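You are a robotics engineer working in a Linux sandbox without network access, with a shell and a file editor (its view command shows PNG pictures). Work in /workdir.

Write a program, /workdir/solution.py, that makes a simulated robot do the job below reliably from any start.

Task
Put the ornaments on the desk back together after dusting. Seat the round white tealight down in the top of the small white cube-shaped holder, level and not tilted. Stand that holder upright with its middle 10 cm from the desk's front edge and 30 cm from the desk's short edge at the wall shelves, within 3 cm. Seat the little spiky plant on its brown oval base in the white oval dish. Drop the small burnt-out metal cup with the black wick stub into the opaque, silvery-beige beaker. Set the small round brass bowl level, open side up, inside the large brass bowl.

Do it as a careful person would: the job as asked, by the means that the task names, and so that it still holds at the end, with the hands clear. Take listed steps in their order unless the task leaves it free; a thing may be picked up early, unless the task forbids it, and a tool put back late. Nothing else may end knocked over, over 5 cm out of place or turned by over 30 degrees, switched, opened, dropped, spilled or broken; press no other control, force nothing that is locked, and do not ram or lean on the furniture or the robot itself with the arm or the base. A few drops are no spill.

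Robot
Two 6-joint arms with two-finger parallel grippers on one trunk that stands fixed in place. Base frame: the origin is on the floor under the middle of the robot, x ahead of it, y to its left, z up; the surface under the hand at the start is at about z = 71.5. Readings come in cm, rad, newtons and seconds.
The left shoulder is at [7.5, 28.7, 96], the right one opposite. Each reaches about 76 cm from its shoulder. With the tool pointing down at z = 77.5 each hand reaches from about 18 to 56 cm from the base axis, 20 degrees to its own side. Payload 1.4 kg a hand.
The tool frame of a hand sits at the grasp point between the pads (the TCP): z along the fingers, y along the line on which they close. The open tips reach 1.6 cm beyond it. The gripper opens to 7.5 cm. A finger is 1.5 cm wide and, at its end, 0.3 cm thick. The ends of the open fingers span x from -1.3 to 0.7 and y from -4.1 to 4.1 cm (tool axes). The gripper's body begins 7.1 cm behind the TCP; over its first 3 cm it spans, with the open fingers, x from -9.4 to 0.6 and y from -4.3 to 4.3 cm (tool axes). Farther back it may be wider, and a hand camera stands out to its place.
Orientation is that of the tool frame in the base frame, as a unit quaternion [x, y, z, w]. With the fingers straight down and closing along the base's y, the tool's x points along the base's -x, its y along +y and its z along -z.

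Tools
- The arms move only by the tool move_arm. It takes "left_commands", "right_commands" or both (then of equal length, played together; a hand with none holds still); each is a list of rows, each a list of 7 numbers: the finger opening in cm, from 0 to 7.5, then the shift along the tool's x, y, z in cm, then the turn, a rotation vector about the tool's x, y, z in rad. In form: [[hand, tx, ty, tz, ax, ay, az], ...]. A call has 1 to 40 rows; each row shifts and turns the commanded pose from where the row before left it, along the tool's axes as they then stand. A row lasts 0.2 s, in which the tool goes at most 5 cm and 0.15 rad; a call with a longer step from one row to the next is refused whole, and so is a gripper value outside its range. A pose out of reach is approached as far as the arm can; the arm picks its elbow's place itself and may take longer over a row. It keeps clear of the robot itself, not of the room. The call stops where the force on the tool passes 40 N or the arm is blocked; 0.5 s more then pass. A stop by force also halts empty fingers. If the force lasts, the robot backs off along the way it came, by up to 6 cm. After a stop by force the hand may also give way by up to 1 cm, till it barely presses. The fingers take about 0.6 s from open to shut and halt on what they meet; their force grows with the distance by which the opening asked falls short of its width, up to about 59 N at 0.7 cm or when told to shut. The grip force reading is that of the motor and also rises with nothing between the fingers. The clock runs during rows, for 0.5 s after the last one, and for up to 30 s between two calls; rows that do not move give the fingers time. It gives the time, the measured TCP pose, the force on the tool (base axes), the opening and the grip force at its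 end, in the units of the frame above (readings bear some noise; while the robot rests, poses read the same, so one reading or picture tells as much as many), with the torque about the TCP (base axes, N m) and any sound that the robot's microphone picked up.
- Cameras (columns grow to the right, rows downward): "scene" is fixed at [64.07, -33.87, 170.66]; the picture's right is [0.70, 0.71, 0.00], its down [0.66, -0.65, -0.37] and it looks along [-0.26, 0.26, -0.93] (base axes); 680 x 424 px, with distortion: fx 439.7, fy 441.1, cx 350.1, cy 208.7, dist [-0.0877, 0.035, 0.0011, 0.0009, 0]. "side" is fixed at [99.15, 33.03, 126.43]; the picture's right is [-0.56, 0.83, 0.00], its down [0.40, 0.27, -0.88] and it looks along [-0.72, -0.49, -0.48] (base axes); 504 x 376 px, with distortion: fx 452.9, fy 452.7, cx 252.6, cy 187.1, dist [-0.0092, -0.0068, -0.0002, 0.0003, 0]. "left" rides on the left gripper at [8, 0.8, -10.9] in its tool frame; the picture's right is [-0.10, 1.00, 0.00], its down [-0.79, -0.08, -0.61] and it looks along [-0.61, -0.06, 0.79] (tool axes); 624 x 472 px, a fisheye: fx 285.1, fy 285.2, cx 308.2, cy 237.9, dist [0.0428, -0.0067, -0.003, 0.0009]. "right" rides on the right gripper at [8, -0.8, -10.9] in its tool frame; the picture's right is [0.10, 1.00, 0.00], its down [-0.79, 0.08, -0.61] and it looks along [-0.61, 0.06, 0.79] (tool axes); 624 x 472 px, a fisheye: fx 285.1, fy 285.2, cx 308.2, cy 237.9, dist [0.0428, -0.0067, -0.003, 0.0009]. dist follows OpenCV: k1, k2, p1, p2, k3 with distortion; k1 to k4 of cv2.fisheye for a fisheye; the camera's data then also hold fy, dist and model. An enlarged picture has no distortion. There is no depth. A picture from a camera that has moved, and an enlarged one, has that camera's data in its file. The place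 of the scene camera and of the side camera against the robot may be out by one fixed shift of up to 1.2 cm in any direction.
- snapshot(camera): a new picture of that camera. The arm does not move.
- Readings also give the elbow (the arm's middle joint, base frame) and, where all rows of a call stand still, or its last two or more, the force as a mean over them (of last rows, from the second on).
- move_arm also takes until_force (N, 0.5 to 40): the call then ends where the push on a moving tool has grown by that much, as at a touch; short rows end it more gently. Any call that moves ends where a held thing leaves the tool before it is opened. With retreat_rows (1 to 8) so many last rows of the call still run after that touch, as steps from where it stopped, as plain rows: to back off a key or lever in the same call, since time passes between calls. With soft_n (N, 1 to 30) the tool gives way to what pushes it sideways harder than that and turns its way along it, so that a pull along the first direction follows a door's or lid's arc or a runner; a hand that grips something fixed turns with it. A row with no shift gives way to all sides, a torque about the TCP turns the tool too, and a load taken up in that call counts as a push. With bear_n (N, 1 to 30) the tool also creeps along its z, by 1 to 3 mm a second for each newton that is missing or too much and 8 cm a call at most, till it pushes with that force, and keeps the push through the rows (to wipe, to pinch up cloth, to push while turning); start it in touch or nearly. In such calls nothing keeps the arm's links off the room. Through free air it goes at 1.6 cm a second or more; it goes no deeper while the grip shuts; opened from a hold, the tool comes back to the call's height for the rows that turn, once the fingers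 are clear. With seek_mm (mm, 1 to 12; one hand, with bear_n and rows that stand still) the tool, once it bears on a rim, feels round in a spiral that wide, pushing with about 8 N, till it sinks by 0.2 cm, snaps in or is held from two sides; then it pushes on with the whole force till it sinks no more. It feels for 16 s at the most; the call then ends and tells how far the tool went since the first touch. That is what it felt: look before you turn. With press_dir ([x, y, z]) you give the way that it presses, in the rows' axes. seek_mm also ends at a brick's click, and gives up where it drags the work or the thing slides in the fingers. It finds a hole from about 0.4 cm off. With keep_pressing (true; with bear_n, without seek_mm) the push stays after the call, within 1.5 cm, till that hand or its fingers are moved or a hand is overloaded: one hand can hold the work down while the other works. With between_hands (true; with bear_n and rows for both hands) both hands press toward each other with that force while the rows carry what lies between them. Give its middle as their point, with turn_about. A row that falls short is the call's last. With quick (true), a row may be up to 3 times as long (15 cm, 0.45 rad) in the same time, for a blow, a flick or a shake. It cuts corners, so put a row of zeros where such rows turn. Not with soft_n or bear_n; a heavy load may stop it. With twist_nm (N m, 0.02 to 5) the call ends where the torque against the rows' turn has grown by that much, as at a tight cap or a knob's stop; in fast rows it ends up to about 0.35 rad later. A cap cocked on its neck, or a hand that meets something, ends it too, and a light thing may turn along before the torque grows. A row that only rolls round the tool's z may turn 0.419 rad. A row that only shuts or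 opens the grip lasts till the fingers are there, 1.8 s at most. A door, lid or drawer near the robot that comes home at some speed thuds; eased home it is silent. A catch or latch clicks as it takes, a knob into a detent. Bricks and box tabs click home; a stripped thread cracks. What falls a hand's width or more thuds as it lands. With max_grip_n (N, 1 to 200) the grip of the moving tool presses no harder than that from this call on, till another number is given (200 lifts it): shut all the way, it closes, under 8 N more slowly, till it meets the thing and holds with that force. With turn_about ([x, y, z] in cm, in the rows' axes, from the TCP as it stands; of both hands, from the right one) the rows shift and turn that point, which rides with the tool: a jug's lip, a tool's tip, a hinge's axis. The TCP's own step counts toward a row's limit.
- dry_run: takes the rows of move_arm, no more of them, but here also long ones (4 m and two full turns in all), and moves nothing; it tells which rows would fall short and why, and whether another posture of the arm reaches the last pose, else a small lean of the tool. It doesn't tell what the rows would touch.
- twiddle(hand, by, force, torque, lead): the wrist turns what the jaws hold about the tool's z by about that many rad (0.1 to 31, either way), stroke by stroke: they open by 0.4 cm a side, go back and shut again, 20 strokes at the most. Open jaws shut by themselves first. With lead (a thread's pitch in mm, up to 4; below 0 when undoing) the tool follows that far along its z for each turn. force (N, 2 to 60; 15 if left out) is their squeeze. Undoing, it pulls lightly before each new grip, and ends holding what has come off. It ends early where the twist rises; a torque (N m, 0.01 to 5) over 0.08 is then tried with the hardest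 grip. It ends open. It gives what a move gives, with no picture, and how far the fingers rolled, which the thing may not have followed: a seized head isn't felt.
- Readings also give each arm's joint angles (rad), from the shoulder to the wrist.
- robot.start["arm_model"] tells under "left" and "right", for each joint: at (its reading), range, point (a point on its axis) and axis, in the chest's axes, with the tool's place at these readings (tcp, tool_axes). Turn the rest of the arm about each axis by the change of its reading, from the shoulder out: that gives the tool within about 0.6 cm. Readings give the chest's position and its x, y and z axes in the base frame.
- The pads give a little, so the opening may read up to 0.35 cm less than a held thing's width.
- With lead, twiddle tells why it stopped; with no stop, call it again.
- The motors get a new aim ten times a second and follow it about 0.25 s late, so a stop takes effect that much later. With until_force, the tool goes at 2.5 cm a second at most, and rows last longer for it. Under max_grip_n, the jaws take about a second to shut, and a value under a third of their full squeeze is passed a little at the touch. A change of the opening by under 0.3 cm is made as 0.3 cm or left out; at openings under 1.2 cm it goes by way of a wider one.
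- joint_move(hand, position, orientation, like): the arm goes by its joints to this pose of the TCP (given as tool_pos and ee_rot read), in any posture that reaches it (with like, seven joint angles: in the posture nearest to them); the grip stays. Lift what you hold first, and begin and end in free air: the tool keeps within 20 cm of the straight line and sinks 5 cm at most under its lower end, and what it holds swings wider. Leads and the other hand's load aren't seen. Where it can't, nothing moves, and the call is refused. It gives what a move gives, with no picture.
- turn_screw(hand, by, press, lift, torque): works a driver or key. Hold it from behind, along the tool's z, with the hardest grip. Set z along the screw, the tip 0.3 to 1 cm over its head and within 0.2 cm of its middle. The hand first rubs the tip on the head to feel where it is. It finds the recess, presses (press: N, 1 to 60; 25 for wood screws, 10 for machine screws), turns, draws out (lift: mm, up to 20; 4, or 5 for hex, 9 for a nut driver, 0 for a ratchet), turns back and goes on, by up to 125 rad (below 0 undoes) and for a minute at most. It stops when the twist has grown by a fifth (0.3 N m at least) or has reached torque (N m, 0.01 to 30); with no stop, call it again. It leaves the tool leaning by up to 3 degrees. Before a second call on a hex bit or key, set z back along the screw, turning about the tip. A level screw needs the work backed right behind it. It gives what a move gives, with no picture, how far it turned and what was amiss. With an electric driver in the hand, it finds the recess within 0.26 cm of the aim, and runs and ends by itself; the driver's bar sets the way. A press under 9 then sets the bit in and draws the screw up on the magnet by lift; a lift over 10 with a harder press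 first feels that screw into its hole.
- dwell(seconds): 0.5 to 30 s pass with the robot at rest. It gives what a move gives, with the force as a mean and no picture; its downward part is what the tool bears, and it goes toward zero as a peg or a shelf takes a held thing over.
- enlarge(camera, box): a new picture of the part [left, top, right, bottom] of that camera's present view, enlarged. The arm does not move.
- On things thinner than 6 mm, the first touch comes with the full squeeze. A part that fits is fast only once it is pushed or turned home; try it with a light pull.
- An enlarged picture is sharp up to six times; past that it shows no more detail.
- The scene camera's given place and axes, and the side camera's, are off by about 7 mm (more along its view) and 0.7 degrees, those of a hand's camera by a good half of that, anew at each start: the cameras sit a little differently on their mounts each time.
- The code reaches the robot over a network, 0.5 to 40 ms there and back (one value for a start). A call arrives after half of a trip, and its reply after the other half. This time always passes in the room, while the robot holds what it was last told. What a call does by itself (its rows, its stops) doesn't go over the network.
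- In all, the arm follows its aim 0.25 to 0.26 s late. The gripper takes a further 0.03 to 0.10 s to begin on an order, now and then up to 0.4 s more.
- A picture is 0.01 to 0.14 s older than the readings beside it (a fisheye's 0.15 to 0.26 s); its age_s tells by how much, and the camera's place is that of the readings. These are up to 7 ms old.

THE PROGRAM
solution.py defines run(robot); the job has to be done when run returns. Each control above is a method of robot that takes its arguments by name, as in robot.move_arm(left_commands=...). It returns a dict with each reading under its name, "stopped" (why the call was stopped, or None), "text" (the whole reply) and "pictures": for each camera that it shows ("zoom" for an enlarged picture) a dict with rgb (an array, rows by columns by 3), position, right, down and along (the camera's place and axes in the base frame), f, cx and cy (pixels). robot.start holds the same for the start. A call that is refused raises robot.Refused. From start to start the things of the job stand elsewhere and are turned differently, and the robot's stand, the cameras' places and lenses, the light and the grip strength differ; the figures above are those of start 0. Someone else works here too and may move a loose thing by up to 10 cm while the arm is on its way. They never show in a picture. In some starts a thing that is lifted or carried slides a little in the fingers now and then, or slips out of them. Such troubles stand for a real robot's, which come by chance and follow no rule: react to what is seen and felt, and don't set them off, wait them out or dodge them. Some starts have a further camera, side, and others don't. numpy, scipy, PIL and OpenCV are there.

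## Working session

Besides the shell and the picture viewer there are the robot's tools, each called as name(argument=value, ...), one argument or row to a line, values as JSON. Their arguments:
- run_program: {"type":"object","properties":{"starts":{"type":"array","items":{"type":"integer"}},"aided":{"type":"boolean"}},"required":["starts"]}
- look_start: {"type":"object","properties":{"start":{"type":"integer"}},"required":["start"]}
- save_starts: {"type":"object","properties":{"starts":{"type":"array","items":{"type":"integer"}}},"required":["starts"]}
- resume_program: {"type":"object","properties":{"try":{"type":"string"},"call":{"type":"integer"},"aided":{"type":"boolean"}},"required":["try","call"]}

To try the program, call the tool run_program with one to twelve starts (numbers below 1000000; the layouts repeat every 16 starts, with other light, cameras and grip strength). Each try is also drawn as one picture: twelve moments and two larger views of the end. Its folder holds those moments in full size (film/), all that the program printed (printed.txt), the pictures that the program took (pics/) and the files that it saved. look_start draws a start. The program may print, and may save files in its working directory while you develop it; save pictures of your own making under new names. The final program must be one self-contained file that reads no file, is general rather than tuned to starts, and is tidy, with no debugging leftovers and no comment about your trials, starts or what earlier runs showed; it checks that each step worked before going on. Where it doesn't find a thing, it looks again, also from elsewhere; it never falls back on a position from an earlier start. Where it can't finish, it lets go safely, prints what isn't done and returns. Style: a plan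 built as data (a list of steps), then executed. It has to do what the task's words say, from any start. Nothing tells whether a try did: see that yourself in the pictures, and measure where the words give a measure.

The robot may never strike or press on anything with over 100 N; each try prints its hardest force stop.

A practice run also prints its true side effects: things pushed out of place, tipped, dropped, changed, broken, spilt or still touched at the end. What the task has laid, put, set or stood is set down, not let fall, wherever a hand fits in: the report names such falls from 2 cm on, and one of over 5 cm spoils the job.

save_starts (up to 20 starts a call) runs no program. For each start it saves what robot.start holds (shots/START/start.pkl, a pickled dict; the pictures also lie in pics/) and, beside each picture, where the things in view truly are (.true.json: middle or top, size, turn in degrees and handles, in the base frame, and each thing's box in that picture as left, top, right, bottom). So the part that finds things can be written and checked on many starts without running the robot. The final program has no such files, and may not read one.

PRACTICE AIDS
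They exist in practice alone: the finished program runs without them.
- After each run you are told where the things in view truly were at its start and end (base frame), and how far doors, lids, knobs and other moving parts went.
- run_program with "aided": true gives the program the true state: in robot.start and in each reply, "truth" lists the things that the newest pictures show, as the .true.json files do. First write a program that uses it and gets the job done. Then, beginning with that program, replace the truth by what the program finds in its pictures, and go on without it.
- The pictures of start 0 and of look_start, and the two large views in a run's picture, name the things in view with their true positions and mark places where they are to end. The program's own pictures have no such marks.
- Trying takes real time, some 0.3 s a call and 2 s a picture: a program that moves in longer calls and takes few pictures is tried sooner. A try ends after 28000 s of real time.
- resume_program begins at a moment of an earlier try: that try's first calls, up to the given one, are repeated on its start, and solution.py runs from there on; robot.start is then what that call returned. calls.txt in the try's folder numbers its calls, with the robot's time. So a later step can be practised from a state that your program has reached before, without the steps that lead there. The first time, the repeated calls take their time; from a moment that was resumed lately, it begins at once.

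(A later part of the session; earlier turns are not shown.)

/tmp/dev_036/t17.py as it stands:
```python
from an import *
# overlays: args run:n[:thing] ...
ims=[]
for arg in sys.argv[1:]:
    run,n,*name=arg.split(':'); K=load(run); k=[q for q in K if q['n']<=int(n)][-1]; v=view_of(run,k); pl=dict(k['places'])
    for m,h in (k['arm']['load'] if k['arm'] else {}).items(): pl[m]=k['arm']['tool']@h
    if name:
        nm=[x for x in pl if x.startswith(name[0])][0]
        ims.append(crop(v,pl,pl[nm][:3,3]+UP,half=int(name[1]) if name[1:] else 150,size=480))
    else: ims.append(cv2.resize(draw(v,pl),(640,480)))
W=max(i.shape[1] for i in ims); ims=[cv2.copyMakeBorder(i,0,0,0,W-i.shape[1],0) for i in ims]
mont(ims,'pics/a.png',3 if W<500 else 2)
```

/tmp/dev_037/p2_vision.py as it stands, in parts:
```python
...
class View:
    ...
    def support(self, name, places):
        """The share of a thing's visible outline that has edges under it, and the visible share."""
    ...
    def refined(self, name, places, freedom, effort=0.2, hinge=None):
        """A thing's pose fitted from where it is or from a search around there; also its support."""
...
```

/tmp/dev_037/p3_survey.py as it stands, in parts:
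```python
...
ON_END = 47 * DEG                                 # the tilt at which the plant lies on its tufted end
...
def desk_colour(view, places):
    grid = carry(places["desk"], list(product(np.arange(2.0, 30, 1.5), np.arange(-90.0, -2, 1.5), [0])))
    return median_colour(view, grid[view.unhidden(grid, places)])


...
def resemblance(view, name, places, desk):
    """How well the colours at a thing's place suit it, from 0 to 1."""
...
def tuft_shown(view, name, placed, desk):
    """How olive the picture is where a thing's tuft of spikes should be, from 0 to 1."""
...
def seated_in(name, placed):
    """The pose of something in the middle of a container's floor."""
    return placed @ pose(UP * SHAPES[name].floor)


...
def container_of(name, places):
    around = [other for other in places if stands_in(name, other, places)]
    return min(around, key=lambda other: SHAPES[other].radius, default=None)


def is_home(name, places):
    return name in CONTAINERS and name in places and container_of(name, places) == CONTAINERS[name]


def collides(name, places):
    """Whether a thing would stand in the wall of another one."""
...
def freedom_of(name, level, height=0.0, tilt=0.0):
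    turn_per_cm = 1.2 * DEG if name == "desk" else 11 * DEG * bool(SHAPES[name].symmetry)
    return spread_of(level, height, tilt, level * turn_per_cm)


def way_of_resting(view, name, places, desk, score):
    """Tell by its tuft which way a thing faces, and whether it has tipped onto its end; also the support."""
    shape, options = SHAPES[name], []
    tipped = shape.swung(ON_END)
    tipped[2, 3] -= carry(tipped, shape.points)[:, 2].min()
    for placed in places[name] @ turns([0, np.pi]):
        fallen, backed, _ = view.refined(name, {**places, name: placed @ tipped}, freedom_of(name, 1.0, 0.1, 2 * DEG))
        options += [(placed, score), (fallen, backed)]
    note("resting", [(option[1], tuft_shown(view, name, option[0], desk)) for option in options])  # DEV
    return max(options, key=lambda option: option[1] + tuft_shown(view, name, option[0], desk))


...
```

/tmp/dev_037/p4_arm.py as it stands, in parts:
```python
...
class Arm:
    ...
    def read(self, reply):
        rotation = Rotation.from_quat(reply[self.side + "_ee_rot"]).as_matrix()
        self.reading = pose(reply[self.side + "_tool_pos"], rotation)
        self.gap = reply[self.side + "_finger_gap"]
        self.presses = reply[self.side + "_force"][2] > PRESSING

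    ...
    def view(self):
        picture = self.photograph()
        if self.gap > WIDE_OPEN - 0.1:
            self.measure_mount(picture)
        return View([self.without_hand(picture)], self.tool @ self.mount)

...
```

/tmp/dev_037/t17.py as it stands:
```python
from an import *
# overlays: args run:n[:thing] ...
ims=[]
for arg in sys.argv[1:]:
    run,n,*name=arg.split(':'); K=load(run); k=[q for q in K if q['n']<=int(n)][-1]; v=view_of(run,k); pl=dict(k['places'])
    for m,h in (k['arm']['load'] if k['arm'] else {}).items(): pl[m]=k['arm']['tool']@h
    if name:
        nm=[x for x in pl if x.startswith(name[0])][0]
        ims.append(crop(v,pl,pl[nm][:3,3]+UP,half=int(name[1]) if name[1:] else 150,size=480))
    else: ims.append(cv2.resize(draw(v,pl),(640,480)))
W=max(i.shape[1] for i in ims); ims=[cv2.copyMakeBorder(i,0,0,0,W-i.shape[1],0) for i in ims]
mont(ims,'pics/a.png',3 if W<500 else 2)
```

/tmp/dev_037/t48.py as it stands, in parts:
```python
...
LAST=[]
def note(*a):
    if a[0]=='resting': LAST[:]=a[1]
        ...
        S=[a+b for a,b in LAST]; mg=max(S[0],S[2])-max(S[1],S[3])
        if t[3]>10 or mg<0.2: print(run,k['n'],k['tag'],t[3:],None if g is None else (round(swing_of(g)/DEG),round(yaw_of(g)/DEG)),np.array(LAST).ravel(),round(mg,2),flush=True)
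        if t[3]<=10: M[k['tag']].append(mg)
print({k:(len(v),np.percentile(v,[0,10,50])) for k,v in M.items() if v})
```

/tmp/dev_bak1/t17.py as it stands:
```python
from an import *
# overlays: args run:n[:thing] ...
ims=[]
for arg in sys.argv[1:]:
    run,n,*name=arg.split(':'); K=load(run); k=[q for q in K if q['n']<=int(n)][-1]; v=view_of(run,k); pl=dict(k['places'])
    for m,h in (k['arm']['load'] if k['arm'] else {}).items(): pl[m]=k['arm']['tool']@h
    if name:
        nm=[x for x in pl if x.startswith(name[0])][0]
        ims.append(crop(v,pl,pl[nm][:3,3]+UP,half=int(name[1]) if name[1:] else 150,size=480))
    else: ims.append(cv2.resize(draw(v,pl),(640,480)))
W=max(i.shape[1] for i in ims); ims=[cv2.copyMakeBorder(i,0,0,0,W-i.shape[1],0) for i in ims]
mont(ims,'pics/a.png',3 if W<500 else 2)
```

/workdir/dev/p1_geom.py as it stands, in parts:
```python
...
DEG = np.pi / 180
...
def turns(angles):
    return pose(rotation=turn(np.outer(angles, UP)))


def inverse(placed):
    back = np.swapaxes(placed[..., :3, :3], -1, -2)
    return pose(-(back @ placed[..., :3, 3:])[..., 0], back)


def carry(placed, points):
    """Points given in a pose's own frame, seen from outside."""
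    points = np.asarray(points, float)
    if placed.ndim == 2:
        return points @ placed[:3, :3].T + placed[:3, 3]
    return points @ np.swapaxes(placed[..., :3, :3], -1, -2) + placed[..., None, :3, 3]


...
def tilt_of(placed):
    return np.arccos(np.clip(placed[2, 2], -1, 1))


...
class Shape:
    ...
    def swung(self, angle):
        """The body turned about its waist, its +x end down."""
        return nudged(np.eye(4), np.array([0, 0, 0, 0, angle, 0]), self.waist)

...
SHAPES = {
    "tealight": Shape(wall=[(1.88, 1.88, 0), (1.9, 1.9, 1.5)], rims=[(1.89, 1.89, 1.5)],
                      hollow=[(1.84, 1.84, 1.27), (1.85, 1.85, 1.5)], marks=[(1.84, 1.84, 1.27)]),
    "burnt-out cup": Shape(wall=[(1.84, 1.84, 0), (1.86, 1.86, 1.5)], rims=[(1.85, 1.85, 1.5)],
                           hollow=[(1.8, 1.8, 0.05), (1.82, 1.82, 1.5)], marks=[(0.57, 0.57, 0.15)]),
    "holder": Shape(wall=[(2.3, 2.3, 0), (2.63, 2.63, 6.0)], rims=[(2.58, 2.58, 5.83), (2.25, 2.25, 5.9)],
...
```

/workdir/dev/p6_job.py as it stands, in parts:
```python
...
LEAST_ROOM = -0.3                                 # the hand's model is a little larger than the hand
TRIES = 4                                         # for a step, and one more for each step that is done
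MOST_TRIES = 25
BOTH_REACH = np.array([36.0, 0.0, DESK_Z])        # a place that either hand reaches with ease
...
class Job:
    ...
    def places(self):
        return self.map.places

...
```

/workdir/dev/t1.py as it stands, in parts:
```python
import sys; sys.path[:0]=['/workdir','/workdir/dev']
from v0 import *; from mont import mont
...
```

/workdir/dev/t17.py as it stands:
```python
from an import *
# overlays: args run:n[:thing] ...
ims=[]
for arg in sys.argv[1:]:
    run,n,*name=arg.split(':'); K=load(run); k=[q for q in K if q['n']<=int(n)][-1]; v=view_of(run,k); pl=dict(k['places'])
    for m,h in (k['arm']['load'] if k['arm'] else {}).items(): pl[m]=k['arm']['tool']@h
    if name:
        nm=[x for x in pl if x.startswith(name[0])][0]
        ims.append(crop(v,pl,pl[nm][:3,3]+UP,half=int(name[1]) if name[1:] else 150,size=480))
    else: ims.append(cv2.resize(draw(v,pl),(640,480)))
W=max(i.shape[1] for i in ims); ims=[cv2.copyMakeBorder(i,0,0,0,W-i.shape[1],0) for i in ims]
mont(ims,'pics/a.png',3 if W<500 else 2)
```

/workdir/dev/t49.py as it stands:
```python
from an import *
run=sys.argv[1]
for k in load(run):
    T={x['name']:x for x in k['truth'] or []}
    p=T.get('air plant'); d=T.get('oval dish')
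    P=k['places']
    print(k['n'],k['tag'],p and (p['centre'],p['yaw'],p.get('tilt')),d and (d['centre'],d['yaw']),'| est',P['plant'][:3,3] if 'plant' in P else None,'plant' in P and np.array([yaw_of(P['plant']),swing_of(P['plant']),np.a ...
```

```bash
cd /workdir && python dev/t49.py 043_start82 | cut -c1-125 | head -34; grep -E "resting|TROUBLE|grip" runs/043_start82/log.txt | cut -c1-150
```

```text
15 survey ([32.4, 29.2, 74.4], -76.0, 77) None | est None False None
18 look ([32.4, 29.2, 74.4], -76.0, 77) ([51.3, 12.9, 74.3], 92.0) | est None False (array([31.36, 38.48, 89.  ]), array([-0.
19 down ([32.4, 29.2, 74.4], -76.0, 77) ([51.3, 12.9, 74.3], 92.0) | est None False (array([31.36, 38.48, 89.  ]), array([-0.
22 look ([32.4, 29.2, 74.4], -76.0, 77) ([51.3, 12.9, 74.3], 92.0) | est None False (array([35.43, 38.94, 88.1 ]), array([-0.
23 down ([32.4, 29.2, 74.4], -76.0, 77) ([51.3, 12.9, 74.3], 92.0) | est None False (array([35.43, 38.94, 88.1 ]), array([-0.
26 look ([32.4, 29.2, 74.4], -76.0, 77) ([51.3, 12.9, 74.3], 92.0) | est None False (array([35.72, 19.44, 88.08]), array([-0.
27 down ([32.4, 29.2, 74.4], -76.0, 77) ([51.3, 12.9, 74.3], 92.0) | est None False (array([35.72, 19.44, 88.08]), array([-0.
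30 look ([32.4, 29.2, 74.4], -76.0, 77) ([51.3, 12.9, 74.3], 92.0) | est None False (array([54.2 , 33.14, 88.2 ]), array([-0.
31 down ([32.4, 29.2, 74.4], -76.0, 77) ([51.3, 12.9, 74.3], 92.0) | est None False (array([54.2 , 33.14, 88.2 ]), array([-0.
34 look ([32.4, 29.2, 74.4], -76.0, 77) ([51.3, 12.9, 74.3], 92.0) | est None False (array([54.76, 22.8 , 88.12]), array([-0.
35 down ([32.4, 29.2, 74.4], -76.0, 77) ([51.3, 12.9, 74.3], 92.0) | est None False (array([54.76, 22.8 , 88.12]), array([-0.
38 look ([32.4, 29.2, 74.4], -76.0, 77) ([51.3, 12.9, 74.3], 92.0) | est None False (array([50.36, 17.85, 93.44]), array([-0.
39 down ([32.4, 29.2, 74.4], -76.0, 77) ([51.3, 12.9, 74.3], 92.0) | est None False (array([50.36, 17.85, 93.44]), array([-0.
42 look ([32.4, 29.2, 74.4], -76.0, 77) ([51.3, 12.9, 74.3], 92.0) | est None False (array([42.15, -3.62, 88.14]), array([-0.
43 down ([32.4, 29.2, 74.4], -76.0, 77) ([51.3, 12.9, 74.3], 92.0) | est None False (array([42.15, -3.62, 88.14]), array([-0.
47 look ([32.4, 29.2, 74.4], -76.0, 77) ([51.3, 12.9, 74.3], 92.0) | est None False (array([ 51.5 , -15.41,  91.42]), array([
48 down ([32.4, 29.2, 74.4], -76.0, 77) ([51.3, 12.9, 74.3], 92.0) | est None False (array([ 51.5 , -15.41,  91.42]), array([
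51 look ([32.4, 29.2, 74.4], -76.0, 77) None | est None False (array([ 36.75, -31.12,  89.24]), array([ 1.  , -0.08, -0.02]),
52 down ([32.4, 29.2, 74.4], -76.0, 77) None | est None False (array([ 36.75, -31.12,  89.24]), array([ 1.  , -0.08, -0.02]),
55 look ([32.4, 29.2, 74.4], -76.0, 77) None | est None False (array([ 54.19, -27.75,  91.74]), array([ 0.97, -0.25,  0.01]),
56 down ([32.4, 29.2, 74.4], -76.0, 77) None | est None False (array([ 54.19, -27.75,  91.74]), array([ 0.97, -0.25,  0.01]),
59 look ([32.4, 29.2, 74.4], -76.0, 77) None | est None False (array([ 51.3 , -31.37,  90.29]), array([ 0.96, -0.26, -0.03]),
60 down ([32.4, 29.2, 74.4], -76.0, 77) None | est None False (array([ 51.3 , -31.37,  90.29]), array([ 0.96, -0.26, -0.03]),
63 look ([32.4, 29.2, 74.4], -76.0, 77) None | est None False (array([ 36.59, -36.43,  89.97]), array([ 1.  , -0.06,  0.01]),
64 down ([32.4, 29.2, 74.4], -76.0, 77) None | est None False (array([ 36.59, -36.43,  89.97]), array([ 1.  , -0.06,  0.01]),
67 look ([32.4, 29.2, 74.4], -76.0, 77) None | est None False (array([ 35.93, -48.83,  87.66]), array([0.97, 0.22, 0.03]), ar
68 down ([32.4, 29.2, 74.4], -76.0, 77) None | est None False (array([ 35.93, -48.83,  87.66]), array([0.97, 0.22, 0.03]), ar
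71 look ([32.4, 29.2, 74.4], -76.0, 77) None | est None False (array([ 49.95, -42.5 ,  95.4 ]), array([-0.99, -0.17, -0.01]),
72 down ([32.4, 29.2, 74.4], -76.0, 77) None | est None False (array([ 49.95, -42.5 ,  95.4 ]), array([-0.99, -0.17, -0.01]),
83 survey ([32.4, 29.2, 74.4], -76.0, 77) None | est None False None
86 look ([32.4, 29.2, 74.4], -76.0, 77) ([51.3, 12.9, 74.3], 92.0) | est None False (array([31.94, 37.03, 88.79]), array([-0.
87 down ([32.4, 29.2, 74.4], -76.0, 77) ([51.3, 12.9, 74.3], 92.0) | est None False (array([31.94, 37.03, 88.79]), array([-0.
90 look ([32.4, 29.2, 74.4], -76.0, 77) ([51.3, 12.9, 74.3], 92.0) | est None False (array([35.57, 38.79, 88.24]), array([-0.
91 down ([32.4, 29.2, 74.4], -76.0, 77) ([51.3, 12.9, 74.3], 92.0) | est None False (array([35.57, 38.79, 88.24]), array([-0.
#15 252s resting [[0.37 0.00] [0.37 0.00] [0.37 0.00] [0.42 0.00]]
#19 262s resting [[0.38 0.06] [0.44 0.03] [0.38 0.05] [0.46 0.04]]
#23 266s resting [[0.36 0.06] [0.46 0.05] [0.36 0.04] [0.42 0.04]]
#27 272s resting [[0.26 0.00] [0.29 0.00] [0.26 0.01] [0.30 0.04]]
#31 277s resting [[0.51 0.01] [0.43 0.01] [0.51 0.03] [0.42 0.03]]
#35 282s resting [[0.45 0.00] [0.39 0.01] [0.45 0.00] [0.55 0.00]]
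#39 287s resting [[0.33 0.06] [0.38 0.04] [0.33 0.00] [0.28 0.42]]
#48 305s resting [[0.23 0.04] [0.21 0.04] [0.23 0.04] [0.13 0.05]]
#52 310s resting [[0.28 0.05] [0.25 0.04] [0.28 0.03] [0.19 0.04]]
#56 315s resting [[0.26 0.07] [0.27 0.01] [0.26 0.03] [0.16 0.03]]
#60 320s resting [[0.22 0.02] [0.12 0.09] [0.22 0.03] [0.15 0.02]]
#64 325s resting [[0.28 0.09] [0.27 0.12] [0.28 0.12] [0.20 0.10]]
#68 330s resting [[0.43 0.01] [0.30 0.03] [0.43 0.03] [0.35 0.03]]
#72 340s TROUBLE the plant is not found
#83 352s resting [[0.38 0.01] [0.36 0.00] [0.38 0.02] [0.40 0.01]]
#87 362s resting [[0.42 0.03] [0.45 0.02] [0.42 0.03] [0.49 0.03]]
#91 366s resting [[0.33 0.05] [0.36 0.03] [0.33 0.05] [0.48 0.05]]
#95 372s resting [[0.26 0.00] [0.33 0.00] [0.26 0.02] [0.33 0.03]]
#99 377s resting [[0.50 0.00] [0.44 0.00] [0.50 0.02] [0.43 0.03]]
#103 382s resting [[0.38 0.00] [0.37 0.01] [0.38 0.00] [0.63 0.01]]
#103 382s grip None None -5.00
#103 382s grip None None -5.00
#103 382s grip None None -5.00
#103 382s grip None None -5.00
#103 382s grip None None -5.00
#103 382s TROUBLE no hand has room and reach for the plant
#113 391s resting [[0.36 0.01] [0.39 0.00] [0.36 0.01] [0.41 0.01]]
#117 404s resting [[0.32 0.08] [0.41 0.10] [0.32 0.06] [0.25 0.57]]
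#121 408s resting [[0.35 0.03] [0.48 0.07] [0.35 0.02] [0.26 0.03]]
#125 413s resting [[0.36 0.04] [0.46 0.06] [0.36 0.01] [0.30 0.83]]
#130 424s resting [[0.22 0.03] [0.22 0.02] [0.22 0.03] [0.16 0.03]]
#135 436s resting [[0.50 0.00] [0.39 0.01] [0.50 0.03] [0.41 0.02]]
#139 441s resting [[0.35 0.01] [0.52 0.01] [0.35 0.02] [0.43 0.02]]
#148 458s resting [[0.17 0.03] [0.15 0.04] [0.17 0.03] [0.19 0.04]]
#153 468s resting [[0.36 0.03] [0.40 0.02] [0.36 0.03] [0.48 0.03]]
#158 478s resting [[0.25 0.03] [0.16 0.02] [0.25 0.11] [0.29 0.01]]
#162 483s resting [[0.31 0.08] [0.23 0.05] [0.31 0.05] [0.19 0.06]]
#166 487s resting [[0.26 0.10] [0.19 0.09] [0.26 0.10] [0.18 0.08]]
#170 496s resting [[0.01 0.07] [0.04 0.00] [0.01 0.05] [0.07 0.03]]
#174 501s resting [[0.35 0.00] [0.29 0.00] [0.35 0.00] [0.26 0.01]]
#174 501s TROUBLE the plant is not found
#184 511s resting [[0.36 0.02] [0.37 0.02] [0.36 0.02] [0.42 0.02]]
#188 523s resting [[0.32 0.05] [0.52 0.07] [0.32 0.02] [0.26 0.03]]
#192 528s resting [[0.34 0.04] [0.44 0.06] [0.34 0.00] [0.25 0.03]]
#196 532s resting [[0.40 0.02] [0.38 0.02] [0.40 0.09] [0.46 0.09]]
#201 543s resting [[0.22 0.04] [0.22 0.04] [0.22 0.04] [0.13 0.05]]
#206 555s resting [[0.51 0.00] [0.42 0.01] [0.51 0.02] [0.46 0.02]]
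#210 560s resting [[0.39 0.01] [0.51 0.01] [0.39 0.03] [0.42 0.03]]
#219 577s resting [[0.21 0.03] [0.15 0.04] [0.21 0.03] [0.03 0.03]]
#224 587s resting [[0.37 0.04] [0.41 0.03] [0.37 0.03] [0.38 0.02]]
#229 597s resting [[0.24 0.04] [0.23 0.04] [0.24 0.03] [0.25 0.04]]
#233 601s resting [[0.27 0.02] [0.30 0.03] [0.27 0.04] [0.19 0.04]]
#237 606s resting [[0.27 0.13] [0.27 0.09] [0.27 0.10] [0.20 0.09]]
#241 614s resting [[0.02 0.06] [0.03 0.01] [0.02 0.04] [0.02 0.04]]
#245 619s resting [[0.34 0.00] [0.29 0.01] [0.34 0.00] [0.24 0.02]]
#245 619s TROUBLE the plant is not found
```

```bash
cd /workdir && cat > /tmp/e3.py <<'EOF'
import sys; sys.path.insert(0,'/workdir/dev'); from ed import sub
s=open('/workdir/dev/p3_survey.py').read()
a=s.index('def way_of_resting')
s=s[:a]+'''def evidence(view, name, places, desk):
    """How well the outline and the colours bear out a thing at its place, from 0 to 1."""
    backed, shown = view.support(name, places)
    score = backed * min(1, shown + (min(0.6, 3 * shown) if container_of(name, places) else 0.3))
    return score if is_home(name, places) else score * resemblance(view, name, places, desk)


def way_of_resting(view, name, places, desk):
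    """Tell by its tuft which way a thing faces, and whether it has tipped onto its end; also the evidence."""
    shape, options = SHAPES[name], []
    tipped = shape.swung(ON_END)
    tipped[2, 3] -= carry(tipped, shape.points)[:, 2].min()
    for stood in places[name] @ turns([0, np.pi]):
        fallen, _, _ = view.refined(name, {**places, name: stood @ tipped}, freedom_of(name, 1.0, 0.1, 2 * DEG))
        options += [(evidence(view, name, {**places, name: placed}, desk), tuft_shown(view, name, placed, desk), placed)
                    for placed in (stood, fallen)]
    note("resting", [option[:2] for option in options])  # DEV
    score, tuft, placed = max(options, key=lambda option: option[0] + option[1])
    return placed, score * min(1, 0.6 + 2 * tuft)


def find_thing(view, name, places, guesses):
    """The best of these guesses for a thing on the desk or in a container, and the evidence for it."""
    desk = desk_colour(view, places)
    best, found = 0.0, None
    for guess in guesses:
        trial = {**places, name: guess.copy()}
        x, y, _ = carry(inverse(places["desk"]), guess[:3, 3])
        if x < -1 or y > 1 or collides(name, trial):
            continue
        container, freedom = container_of(name, trial), freedom_of(name, 0.7)
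        if container:
            trial[name][2, 3] = seated_in(container, places[container])[2, 3]
            freedom = freedom_of(name, 0.7, 0.15, 2.5 * DEG)
        trial[name], _, _ = view.refined(name, trial, freedom)
        score = evidence(view, name, trial, desk)
        if score > best and not collides(name, trial):
            best, found = score, trial[name]
    if found is not None and SHAPES[name].tuft:
        return way_of_resting(view, name, {**places, name: found}, desk)
    return found, best
'''
open('/workdir/dev/p3_survey.py','w').write(s)
sub('p6_job.py','TRIES = 4  ','TRIES = 5  ')
sub('p6_job.py','MOST_TRIES = 25','MOST_TRIES = 30')
s=open('/workdir/dev/t48.py').read()
s=s.replace("if t[3]<=10: M[k['tag']].append(mg)","if t[3]<=10: M[k['tag']].append(mg); i=int(np.argmax(S)); M.setdefault(k['tag']+'_tuft',[]).append(LAST[i][1]); M.setdefault(k['tag']+'_score',[]).append(LAST[i][0]*min(1,0.6+2*LAST[i][1]))")
s=s.replace("if t[3]>10 or mg<0.2:","if t[3]>10 or mg<0.2 or LAST[int(np.argmax(S))][1]<0.25:")
open('/workdir/dev/t48.py','w').write(s)
EOF
python /tmp/e3.py; (timeout 570 python dev/t48.py 035 > /tmp/o1.txt 2>&1 &) ; timeout 560 python dev/t48.py 036 018 > /tmp/o2.txt 2>&1; cat /tmp/o1.txt /tmp/o2.txt | cut -c1-200
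```

```text
035_start101 9 survey [  0. 105.] (0, 106) [0.71 0.49 0.58 0.52 0.64 0.   0.69 0.  ] 0.12
035_start104 163 down none 0.0
035_start104 204 down [  0. -86.] (3, -86) [0.59 0.02 0.44 0.   0.49 0.53 0.45 0.42] 0.15
035_start96 104 down none 0.0
{'survey': (24, array([0.12, 0.28, 0.41])), 'down': (15, array([0.15, 0.23, 0.36])), 'survey_tuft': (24, array([0.46, 0.5 , 0.58])), 'survey_score': (24, array([0.52, 0.58, 0.64])), 'down_tuft': (15, 
036_start109 100 down none 0.0
036_start112 119 down [   0. -164.] None [0.17 0.06 0.24 0.14 0.15 0.   0.22 0.01] -0.15
036_start112 184 down [ 47. -80.] (46, -81) [0.51 0.05 0.39 0.02 0.46 0.03 0.61 0.01] -0.05
036_start112 195 survey [ 47. -80.] (46, -81) [0.65 0.03 0.37 0.01 0.62 0.   0.67 0.51] -0.51
036_start115 94 down none 0.0
018_start76 144 down [  0. -86.] (-1, -85) [0.5  0.02 0.34 0.   0.44 0.54 0.45 0.34] 0.19
018_start80 99 down none 0.0
018_start81 175 down [ 0. 67.] (0, 68) [0.59 0.6  0.56 0.47 0.52 0.02 0.38 0.  ] 0.15
018_start82 154 survey [  57. -113.] (47, -66) [0.52 0.   0.56 0.01 0.48 0.   0.59 0.  ] -0.06
018_start83 119 down none 0.0
018_start84 174 survey [50. 46.] (2, 65) [0.33 0.03 0.31 0.03 0.3  0.02 0.28 0.07] 0.02
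018_start84 178 down [50. 46.] None [0.4  0.   0.43 0.   0.36 0.03 0.43 0.01] -0.04
018_start86 112 down [   0. -104.] None [0.05 0.01 0.12 0.   0.   0.02 0.   0.03] -0.06
{'survey': (46, array([0.22, 0.24, 0.4 ])), 'down': (23, array([-0.15,  0.16,  0.31])), 'survey_tuft': (46, array([0.46, 0.55, 0.59])), 'survey_score': (46, array([0.51, 0.57, 0.64])), 'down_tuft': (2
```

```bash
cd /workdir && cat > /tmp/e4.py <<'EOF'
import sys; sys.path.insert(0,'/workdir/dev'); from ed import sub
sub('p3_survey.py','''    score, tuft, placed = max(options, key=lambda option: option[0] + option[1])
    return placed, score * min(1, 0.6 + 2 * tuft)
''','''    score, tuft, placed = max(options, key=lambda option: option[0] + option[1] - 0.12 * tilt_of(option[2]))
    return placed, score * min(1.2, 0.6 + 1.5 * tuft)
''')
EOF
python /tmp/e4.py; python build.py; cat dev/t40.py; cat dev/t11.py; (timeout 500 python dev/t11.py > /tmp/o1.txt 2>&1 &); grep -E "grip |TROUBLE|MOVED|find_near|close_in" runs/036_start113/log.txt | awk '{n=substr($1,2)+0} n>140 && n<215' | cut -c1-170
```

```text
1887 lines
from common import *
class R: pass
rng=np.random.default_rng(int(sys.argv[1])); N=int(sys.argv[2]); fails=Counter(); t0=time.time()
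def gap(n,P):
    ring=SHAPES[n].ring(*np.max(SHAPES[n].wall,0),32); pts=carry(P[n],ring)
    return min(SHAPES[o].beyond([np.max(SHAPES[o].wall,0)],carry(inverse(p),pts)).min() for o,p in P.items() if o not in (n,'desk') and not(is_home(o,P) and CONTAINERS[o]==n) and not is_home(o,P))
def apply(job,step):
    c=job.choose_grip(step,job.places)
    if not c: return False
    arm,g=c; sc=job.rate_seats(arm,step,inverse(g),job.places); seat=seats(step)[sc.argmax()]
    job.map.put(step.thing,anchor(step,job.places)@seat)
    if step.target!='desk': job.map.contents[step.thing]=inverse(job.places[step.target])@job.places[step.thing]
    return True
starts={s:pickle.load(open(f'shots/{s}/start.pkl','rb')) for s in range(16)}; TP={s:true_places(s) for s in range(16)}
only=[int(x) for x in sys.argv[3:]] or range(5)
for it in range(N):
    s=int(rng.integers(16)); r=R(); r.start=starts[s]; job=Job(r); P=job.map.places=dict(TP[s]); i=rng.choice(only); step=PLAN[i]
    for st in PLAN[:i]:
        job.map.put(st.thing,anchor(st,P))
        if st.target!='desk': job.map.contents[st.thing]=inverse(P[st.target])@P[st.thing]
    n=step.thing if rng.random()<.7 or step.target=='desk' else step.target; was=P[n]
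    for _ in range(200):
        a=rng.uniform(0,6.3); d=rng.uniform(5,10); job.map.put(n,shifted(was@standing(0,0,0,rng.uniform(-12,12)*DEG),[d*np.cos(a),d*np.sin(a),0]))
        q=carry(inverse(P['desk']),P[n][:3,3])
        if gap(n,P)>1.3 and SHAPES[n].radius*.8+1<q[0]<28.5 and P[n][0,3]<58 and q[1]<-5: break
    else: continue
    if apply(job,step): fails['direct']+=1; continue
    m=job.making_room(step); where=P[n][:2,3].copy(); g=gap(n,P); ok=apply(job,m) and apply(job,step)
    fails['room' if ok else 'FAIL']+=1
    print(s,step.thing,'moved',n,where,round(g,1),'room:',m.thing,ok)
print(fails,time.time()-t0)
from common import *
class R: pass
for s in range(16):
    r=R(); r.start=pickle.load(open(f'shots/{s}/start.pkl','rb')); job=Job(r); job.map.places=true_places(s); out=[]; t=time.time()
    for step in PLAN:
        c=job.choose_grip(step,job.places); seat=np.eye(4)
        if c:
            arm,g=c; i=int(round(np.arcsin(abs(g[2,0]))/DEG)); tool=job.places[step.thing]@g; sc=job.rate_seats(arm,step,inverse(g),job.places); seat=seats(step)[sc.argmax()]; t2=letting_go(step,job.places,seat,inverse(g))
            tk=job.rate(arm,step,tool[None],hand_points(step.opening),{n:p for n,p in job.places.items() if CONTAINERS.get(n)!=step.thing},[step.thing])[0]
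            o=f"{arm.side[0]}{i} {tk:.1f}/{sc.max():.1f}"+('*' if length(seat[:2,3])>0 else '')
        else: o='NONE'
        job.map.put(step.thing,anchor(step,job.places)@seat)
        if step.target!='desk': job.map.contents[step.thing]=inverse(job.places[step.target])@job.places[step.thing]
        p=anchor(step,job.places)[:3,3]; cost,tool,arm=min(((*a.vantage(p,job.places),a) for a in job.arms),key=lambda w:w[0])
        out.append(o+f" v{np.arccos(unit((tool@arm.mount)[:3,3]-p)[2])/DEG:.0f}")
    print(s,' | '.join(o.ljust(16) for o in out),round(time.time()-t,1))
#144 211s find_near holder 0.62 [43.45  4.59 71.5 ] yaw 47 tilt 0.0
#144 211s find_near tealight 0.97 [43.58  4.45 75.59] yaw -0 tilt 1.6
#157 219s grip left [-0.06 -0.4   4.61] yaw -0 tilt 172.0 7.40
#157 219s grip left [-0.06 -0.4   4.61] yaw -0 tilt 172.0 7.40
#162 237s find_near plant 0.80 [43.74 29.57 71.5 ] yaw 9 tilt 0.0
#162 237s MOVED the plant was moved
#162 237s grip left [-0.65  0.    4.35] yaw 180 tilt 150.0 7.16
#171 251s close_in 13 [-0.13 -0.16  0.22] 2.17
#174 256s close_in 13 [-0.01 -0.09 -2.14] 1.68
#176 258s close_in 19 [-0.01 -0.13 -2.29] 3.40
#179 262s close_in 19 [-0.06 -0.24 -2.48] 3.72
#179 262s MOVED the hand stays 2.5 cm from its aim
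#179 262s grip left [-0.65  0.4   4.35] yaw 180 tilt 150.0 5.24
#189 277s close_in 13 [-0.21 -0.07 -0.14] 0.73
#192 282s close_in 19 [-0.79 -0.3  -2.57] 6.58
#195 286s close_in 19 [-0.45 -0.34 -2.16] 3.05
#199 292s close_in 19 [-0.09 -0.39 -1.98] 2.56
#199 292s MOVED the hand stays 2.0 cm from its aim
#199 292s grip None None -5.00
#199 292s TROUBLE no hand has room and reach for the plant
#214 301s grip None None -5.00
#214 301s grip None None -5.00
#214 301s grip None None -5.00
#214 301s grip None None -5.00
#214 301s grip None None -5.00
#214 301s TROUBLE no hand has room and reach for the plant
```

View /workdir/runs/036_start113/film.png

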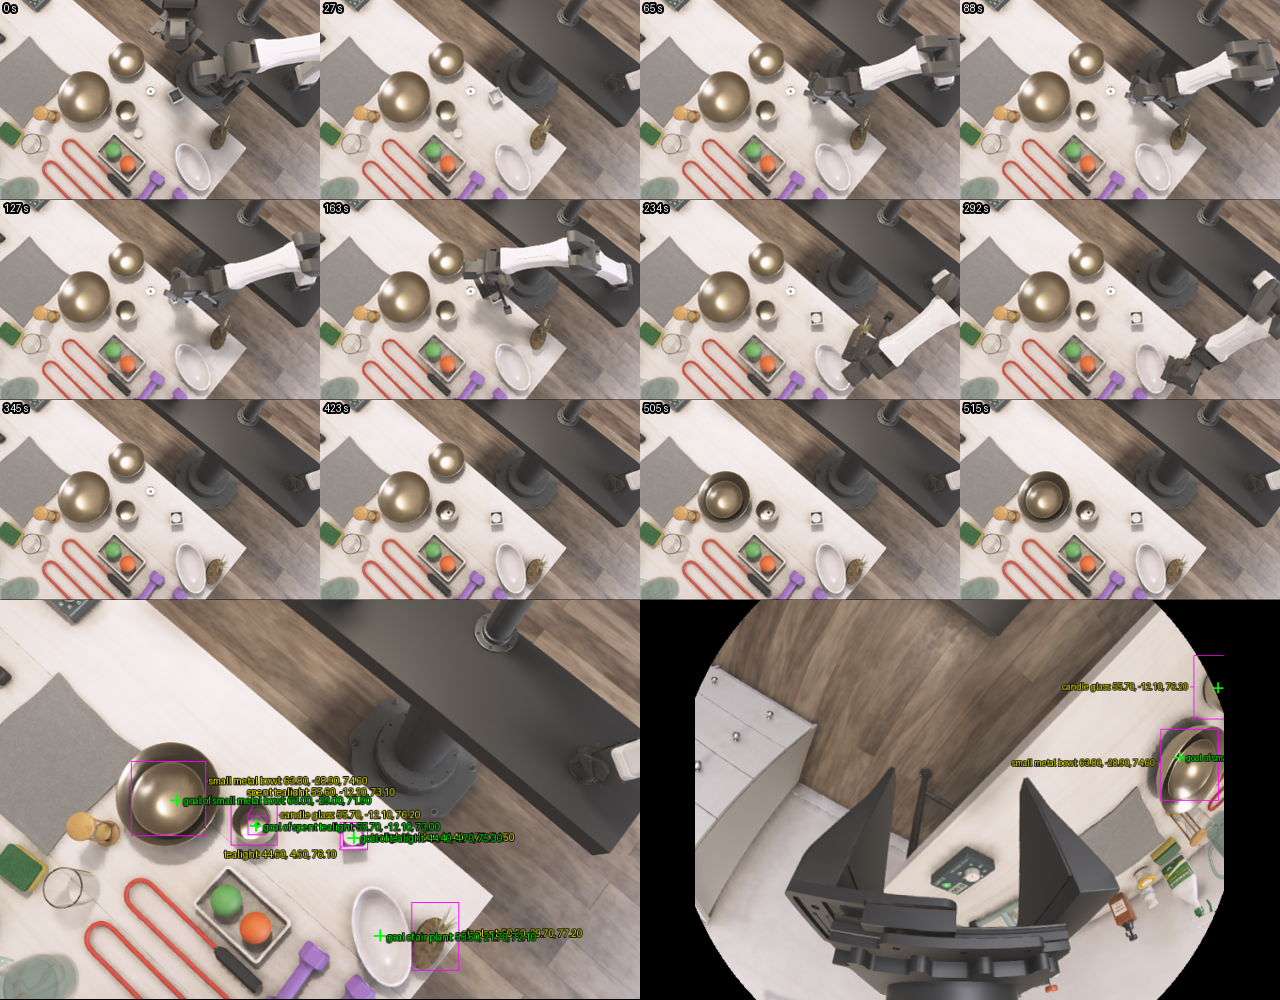

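```bash
cd /workdir && python dev/t49.py 036_start113 | awk '$1>155 && $1<216' | cut -c1-230; awk '/m158 /,/m200 /' runs/036_start113/log.txt | grep -E "^   m" | cut -c1-190; python dev/t17.py 036_start113:171:plant 036_start113:176:plant 036_start113:192:plant
```

```text
157 survey ([39.0, 22.5, 77.2], -160.0, 0) None | est [38.07 22.19 71.5 ] [-159.43    0.      0.  ] None
160 look ([39.0, 22.5, 77.2], -160.0, 0) ([54.8, 21.9, 74.3], 71.0) | est [38.08 22.26 71.5 ] [-159.31    0.      0.  ] (array([38.39, 22.63, 89.19]), array([-0.29,  0.96, -0.01]), array([-0.13, -0.05, -0.99]))
162 look ([44.4, 29.7, 77.2], -171.0, 0) ([54.8, 21.9, 74.3], 71.0) | est [43.74 29.57 71.5 ] [ 8.7 -0.   0. ] (array([38.3 , 22.35, 86.68]), array([-0.34,  0.94,  0.  ]), array([-0.14, -0.05, -0.99]))
165 look ([44.4, 29.7, 77.2], -171.0, 0) ([54.8, 21.9, 74.3], 71.0) | est [43.76 29.46 71.5 ] [ 8.64 -0.    0.  ] (array([42.15, 29.04, 87.28]), array([-0.17,  0.99,  0.04]), array([ 0.45,  0.11, -0.88]))
167 look ([44.4, 29.7, 77.2], -171.0, 0) ([54.8, 21.9, 74.3], 71.0) | est [43.71 29.42 71.5 ] [9.15 0.   0.  ] (array([43.53, 29.64, 85.06]), array([-0.16,  0.99,  0.01]), array([ 0.51,  0.09, -0.85]))
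169 look ([44.4, 29.7, 77.2], -171.0, 0) ([54.8, 21.9, 74.3], 71.0) | est [43.73 29.43 71.5 ] [9.06 0.   0.  ] (array([43.13, 29.41, 82.03]), array([-0.16,  0.99, -0.  ]), array([ 0.49,  0.08, -0.87]))
171 look ([44.4, 29.7, 77.2], -171.0, 0) ([54.8, 21.9, 74.3], 71.0) | est [43.58 29.42 71.5 ] [7.06 0.   0.  ] (array([43.07, 29.5 , 79.63]), array([-0.16,  0.99, -0.01]), array([ 0.51,  0.07, -0.86]))
174 look ([45.1, 29.7, 77.3], -172.0, 1) ([54.8, 21.9, 74.3], 71.0) | est [44.06 29.57 71.5 ] [ 9.82  0.   -0.  ] (array([43.43, 29.55, 77.99]), array([-0.15,  0.99, -0.01]), array([ 0.5 ,  0.06, -0.86]))
176 look ([45.7, 29.6, 77.3], -172.0, 0) ([54.8, 21.9, 74.3], 71.0) | est [44.66 29.61 71.5 ] [11.52  0.   -0.  ] (array([44.04, 29.61, 78.14]), array([-0.15,  0.99, -0.01]), array([ 0.52,  0.07, -0.85]))
179 look ([47.1, 29.6, 77.3], -170.0, 1) ([54.8, 21.9, 74.3], 71.0) | est [46.03 29.42 71.5 ] [12.85  0.   -0.  ] (array([45.46, 29.52, 78.33]), array([-0.2 ,  0.98,  0.01]), array([ 0.54,  0.11, -0.84]))
183 look ([47.3, 29.4, 77.2], -171.0, 0) ([54.8, 21.9, 74.3], 71.0) | est [46.53 29.16 71.5 ] [ 9.74  0.   -0.  ] (array([45.43, 29.34, 88.16]), array([-0.2 ,  0.98, -0.01]), array([ 0.5 ,  0.1 , -0.86]))
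185 look ([47.3, 29.4, 77.2], -171.0, 0) ([54.8, 21.9, 74.3], 71.0) | est [46.55 29.14 71.5 ] [ 9.44  0.   -0.  ] (array([46.34, 29.35, 86.29]), array([-0.18,  0.98, -0.  ]), array([ 0.52,  0.09, -0.85]))
187 look ([47.3, 29.4, 77.2], -171.0, 0) ([54.8, 21.9, 74.3], 71.0) | est [46.53 29.08 71.5 ] [9.81 0.   0.  ] (array([45.99, 29.46, 83.24]), array([-0.17,  0.99, -0.01]), array([ 0.49,  0.08, -0.87]))
189 look ([47.3, 29.4, 77.2], -171.0, 0) ([54.8, 21.9, 74.3], 71.0) | est [46.5  29.08 71.5 ] [10.41  0.    0.  ] (array([46.  , 29.43, 79.98]), array([-0.17,  0.99, -0.  ]), array([ 0.49,  0.08, -0.87]))
192 look ([48.9, 29.5, 77.2], -170.0, 0) ([55.2, 21.8, 74.3], 64.0) | est [47.93 29.38 71.5 ] [12.69  0.    0.  ] (array([48.  , 29.94, 78.42]), array([-0.19,  0.98, -0.01]), array([ 0.58,  0.1 , -0.81]))
195 look ([49.8, 29.6, 77.3], -168.0, 1) ([55.4, 21.8, 74.3], 59.0) | est [48.48 29.38 71.5 ] [12.74  0.    0.  ] (array([48.21, 29.97, 78.  ]), array([-0.21,  0.98, -0.01]), array([ 0.53,  0.11, -0.84]))
199 look ([50.2, 29.5, 77.3], -167.0, 2) ([55.6, 21.7, 74.3], 57.0) | est [48.77 29.45 71.5 ] [15.11  0.    0.  ] (array([48.13, 30.06, 77.83]), array([-0.22,  0.98, -0.  ]), array([ 0.5 ,  0.11, -0.86]))
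214 survey ([50.5, 29.7, 77.2], -163.0, 0) None | est [49.67 29.46 71.5 ] [-162.18   -0.      0.  ] None
   m158 l n=1 g=7.5 d=[0. 0. 0.] pos=[17.38, 51.82, 99.14] F=[-1.5, -2.4, -1.5] gap=7.49 gf=0.1   
   m159 l n=18 g=7.5 d=[  3.   -35.7   10.42] pos=[39.3, 22.49, 89.22] F=[-3.3, 0.0, -0.8] gap=7.49 gf=0.1   
   m161 l n=7 g=7.5 d=[-0.06  0.17  3.02] pos=[39.1, 22.35, 86.54] F=[-0.1, -0.4, 2.0] gap=7.49 gf=0.1   
   m163 l n=1 g=7.5 d=[0. 0. 0.] pos=[39.09, 22.35, 86.53] F=[-0.3, -0.6, 1.8] gap=7.49 gf=0.0   
   m164 l n=15 g=7.5 d=[-6.54  5.62 -0.75] pos=[43.1, 29.43, 87.53] F=[3.0, -0.9, -1.0] gap=7.49 gf=0.0   
   m166 l n=7 g=7.5 d=[0.56 0.09 3.12] pos=[44.51, 30.07, 85.28] F=[0.5, -1.1, 2.5] gap=7.49 gf=0.1   
   m168 l n=7 g=7.5 d=[ 1.97 -0.27  2.31] pos=[44.12, 29.7, 82.24] F=[-0.9, 0.0, 1.1] gap=7.49 gf=0.2   
   m170 l n=6 g=7.5 d=[ 1.14 -0.07  1.86] pos=[44.2, 29.59, 80.01] F=[-1.2, 0.8, 1.4] gap=7.49 gf=0.1   
   m172 l n=7 g=7.5 d=[ 1.62 -0.09  2.53] pos=[44.91, 29.44, 78.09] F=[-1.3, 0.2, 8.2] gap=7.49 gf=0.1   
   m173 l n=4 g=7.5 d=[-0.42 -0.01 -0.68] pos=[44.83, 29.44, 78.12] F=[2.2, 0.8, 2.9] gap=7.49 gf=0.0   
   m175 l n=6 g=7.5 d=[ 1.11 -0.06  1.84] pos=[45.5, 29.53, 78.32] F=[1.3, 0.4, 0.0] gap=7.49 gf=0.1 stopped in row 3 (left hand): the force on the tool changed by as much as was asked; the 
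   m177 l n=6 g=7.5 d=[ 1.22 -0.11  1.95] pos=[47.0, 29.5, 78.26] F=[-4.3, 1.3, 12.3] gap=7.49 gf=0.1   
   m178 l n=4 g=7.5 d=[-0.44 -0.01 -0.67] pos=[46.95, 29.52, 78.3] F=[-2.1, 0.9, 7.8] gap=7.49 gf=0.1   
   m180 l n=1 g=7.5 d=[0. 0. 0.] pos=[46.96, 29.52, 78.31] F=[-1.8, 0.6, 7.2] gap=7.49 gf=0.1   
   m181 l n=8 g=7.5 d=[-4.49  0.05 -6.82] pos=[45.24, 29.67, 84.22] F=[0.1, 0.4, -1.5] gap=7.49 gf=0.1   
   m182 l n=8 g=7.5 d=[-3.45 -0.25 -2.8 ] pos=[46.44, 29.67, 88.36] F=[-1.0, 0.3, -1.6] gap=7.49 gf=0.1   
   m184 l n=7 g=7.5 d=[1.15 0.04 2.8 ] pos=[47.34, 29.78, 86.5] F=[-0.6, -0.5, 1.2] gap=7.49 gf=0.1   
   m186 l n=7 g=7.5 d=[1.95 0.16 2.33] pos=[47.0, 29.83, 83.38] F=[-0.4, -0.4, 1.6] gap=7.49 gf=0.0   
   m188 l n=7 g=7.5 d=[ 1.84 -0.04  2.85] pos=[47.11, 29.69, 80.09] F=[-0.1, 0.6, 2.4] gap=7.49 gf=0.2   
   m190 l n=7 g=7.5 d=[ 1.62 -0.01  2.53] pos=[47.72, 29.6, 78.14] F=[-1.7, 1.0, 7.8] gap=7.49 gf=0.1   
   m191 l n=6 g=7.5 d=[1.82 0.18 1.45] pos=[49.32, 29.94, 78.75] F=[0.0, -0.2, 0.7] gap=7.49 gf=0.1 stopped in row 4 (left hand): the force on the tool changed by as much as was asked; the c
   m193 l n=6 g=7.5 d=[ 2.13 -0.12  1.66] pos=[49.92, 29.86, 78.25] F=[-6.2, 2.2, 10.2] gap=7.49 gf=0.1   
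   m194 l n=4 g=7.5 d=[-0.44 -0.   -0.67] pos=[49.83, 29.82, 78.28] F=[-2.9, 1.3, 5.8] gap=7.49 gf=0.1   
   m196 l n=6 g=7.5 d=[ 1.57 -0.21  1.56] pos=[50.2, 29.8, 78.05] F=[-6.1, 0.7, 15.8] gap=7.49 gf=0.2   
   m197 l n=4 g=7.5 d=[-0.42 -0.   -0.68] pos=[50.18, 29.79, 78.1] F=[-5.3, 2.0, 11.8] gap=7.49 gf=0.1   
   m198 l n=4 g=7.5 d=[-0.42 -0.   -0.68] pos=[49.88, 29.79, 78.05] F=[-1.7, 1.3, 7.9] gap=7.49 gf=0.1   
   m200 l n=1 g=7.5 d=[0. 0. 0.] pos=[49.89, 29.78, 78.06] F=[-0.6, 1.1, 7.5] gap=7.49 gf=0.1   
```

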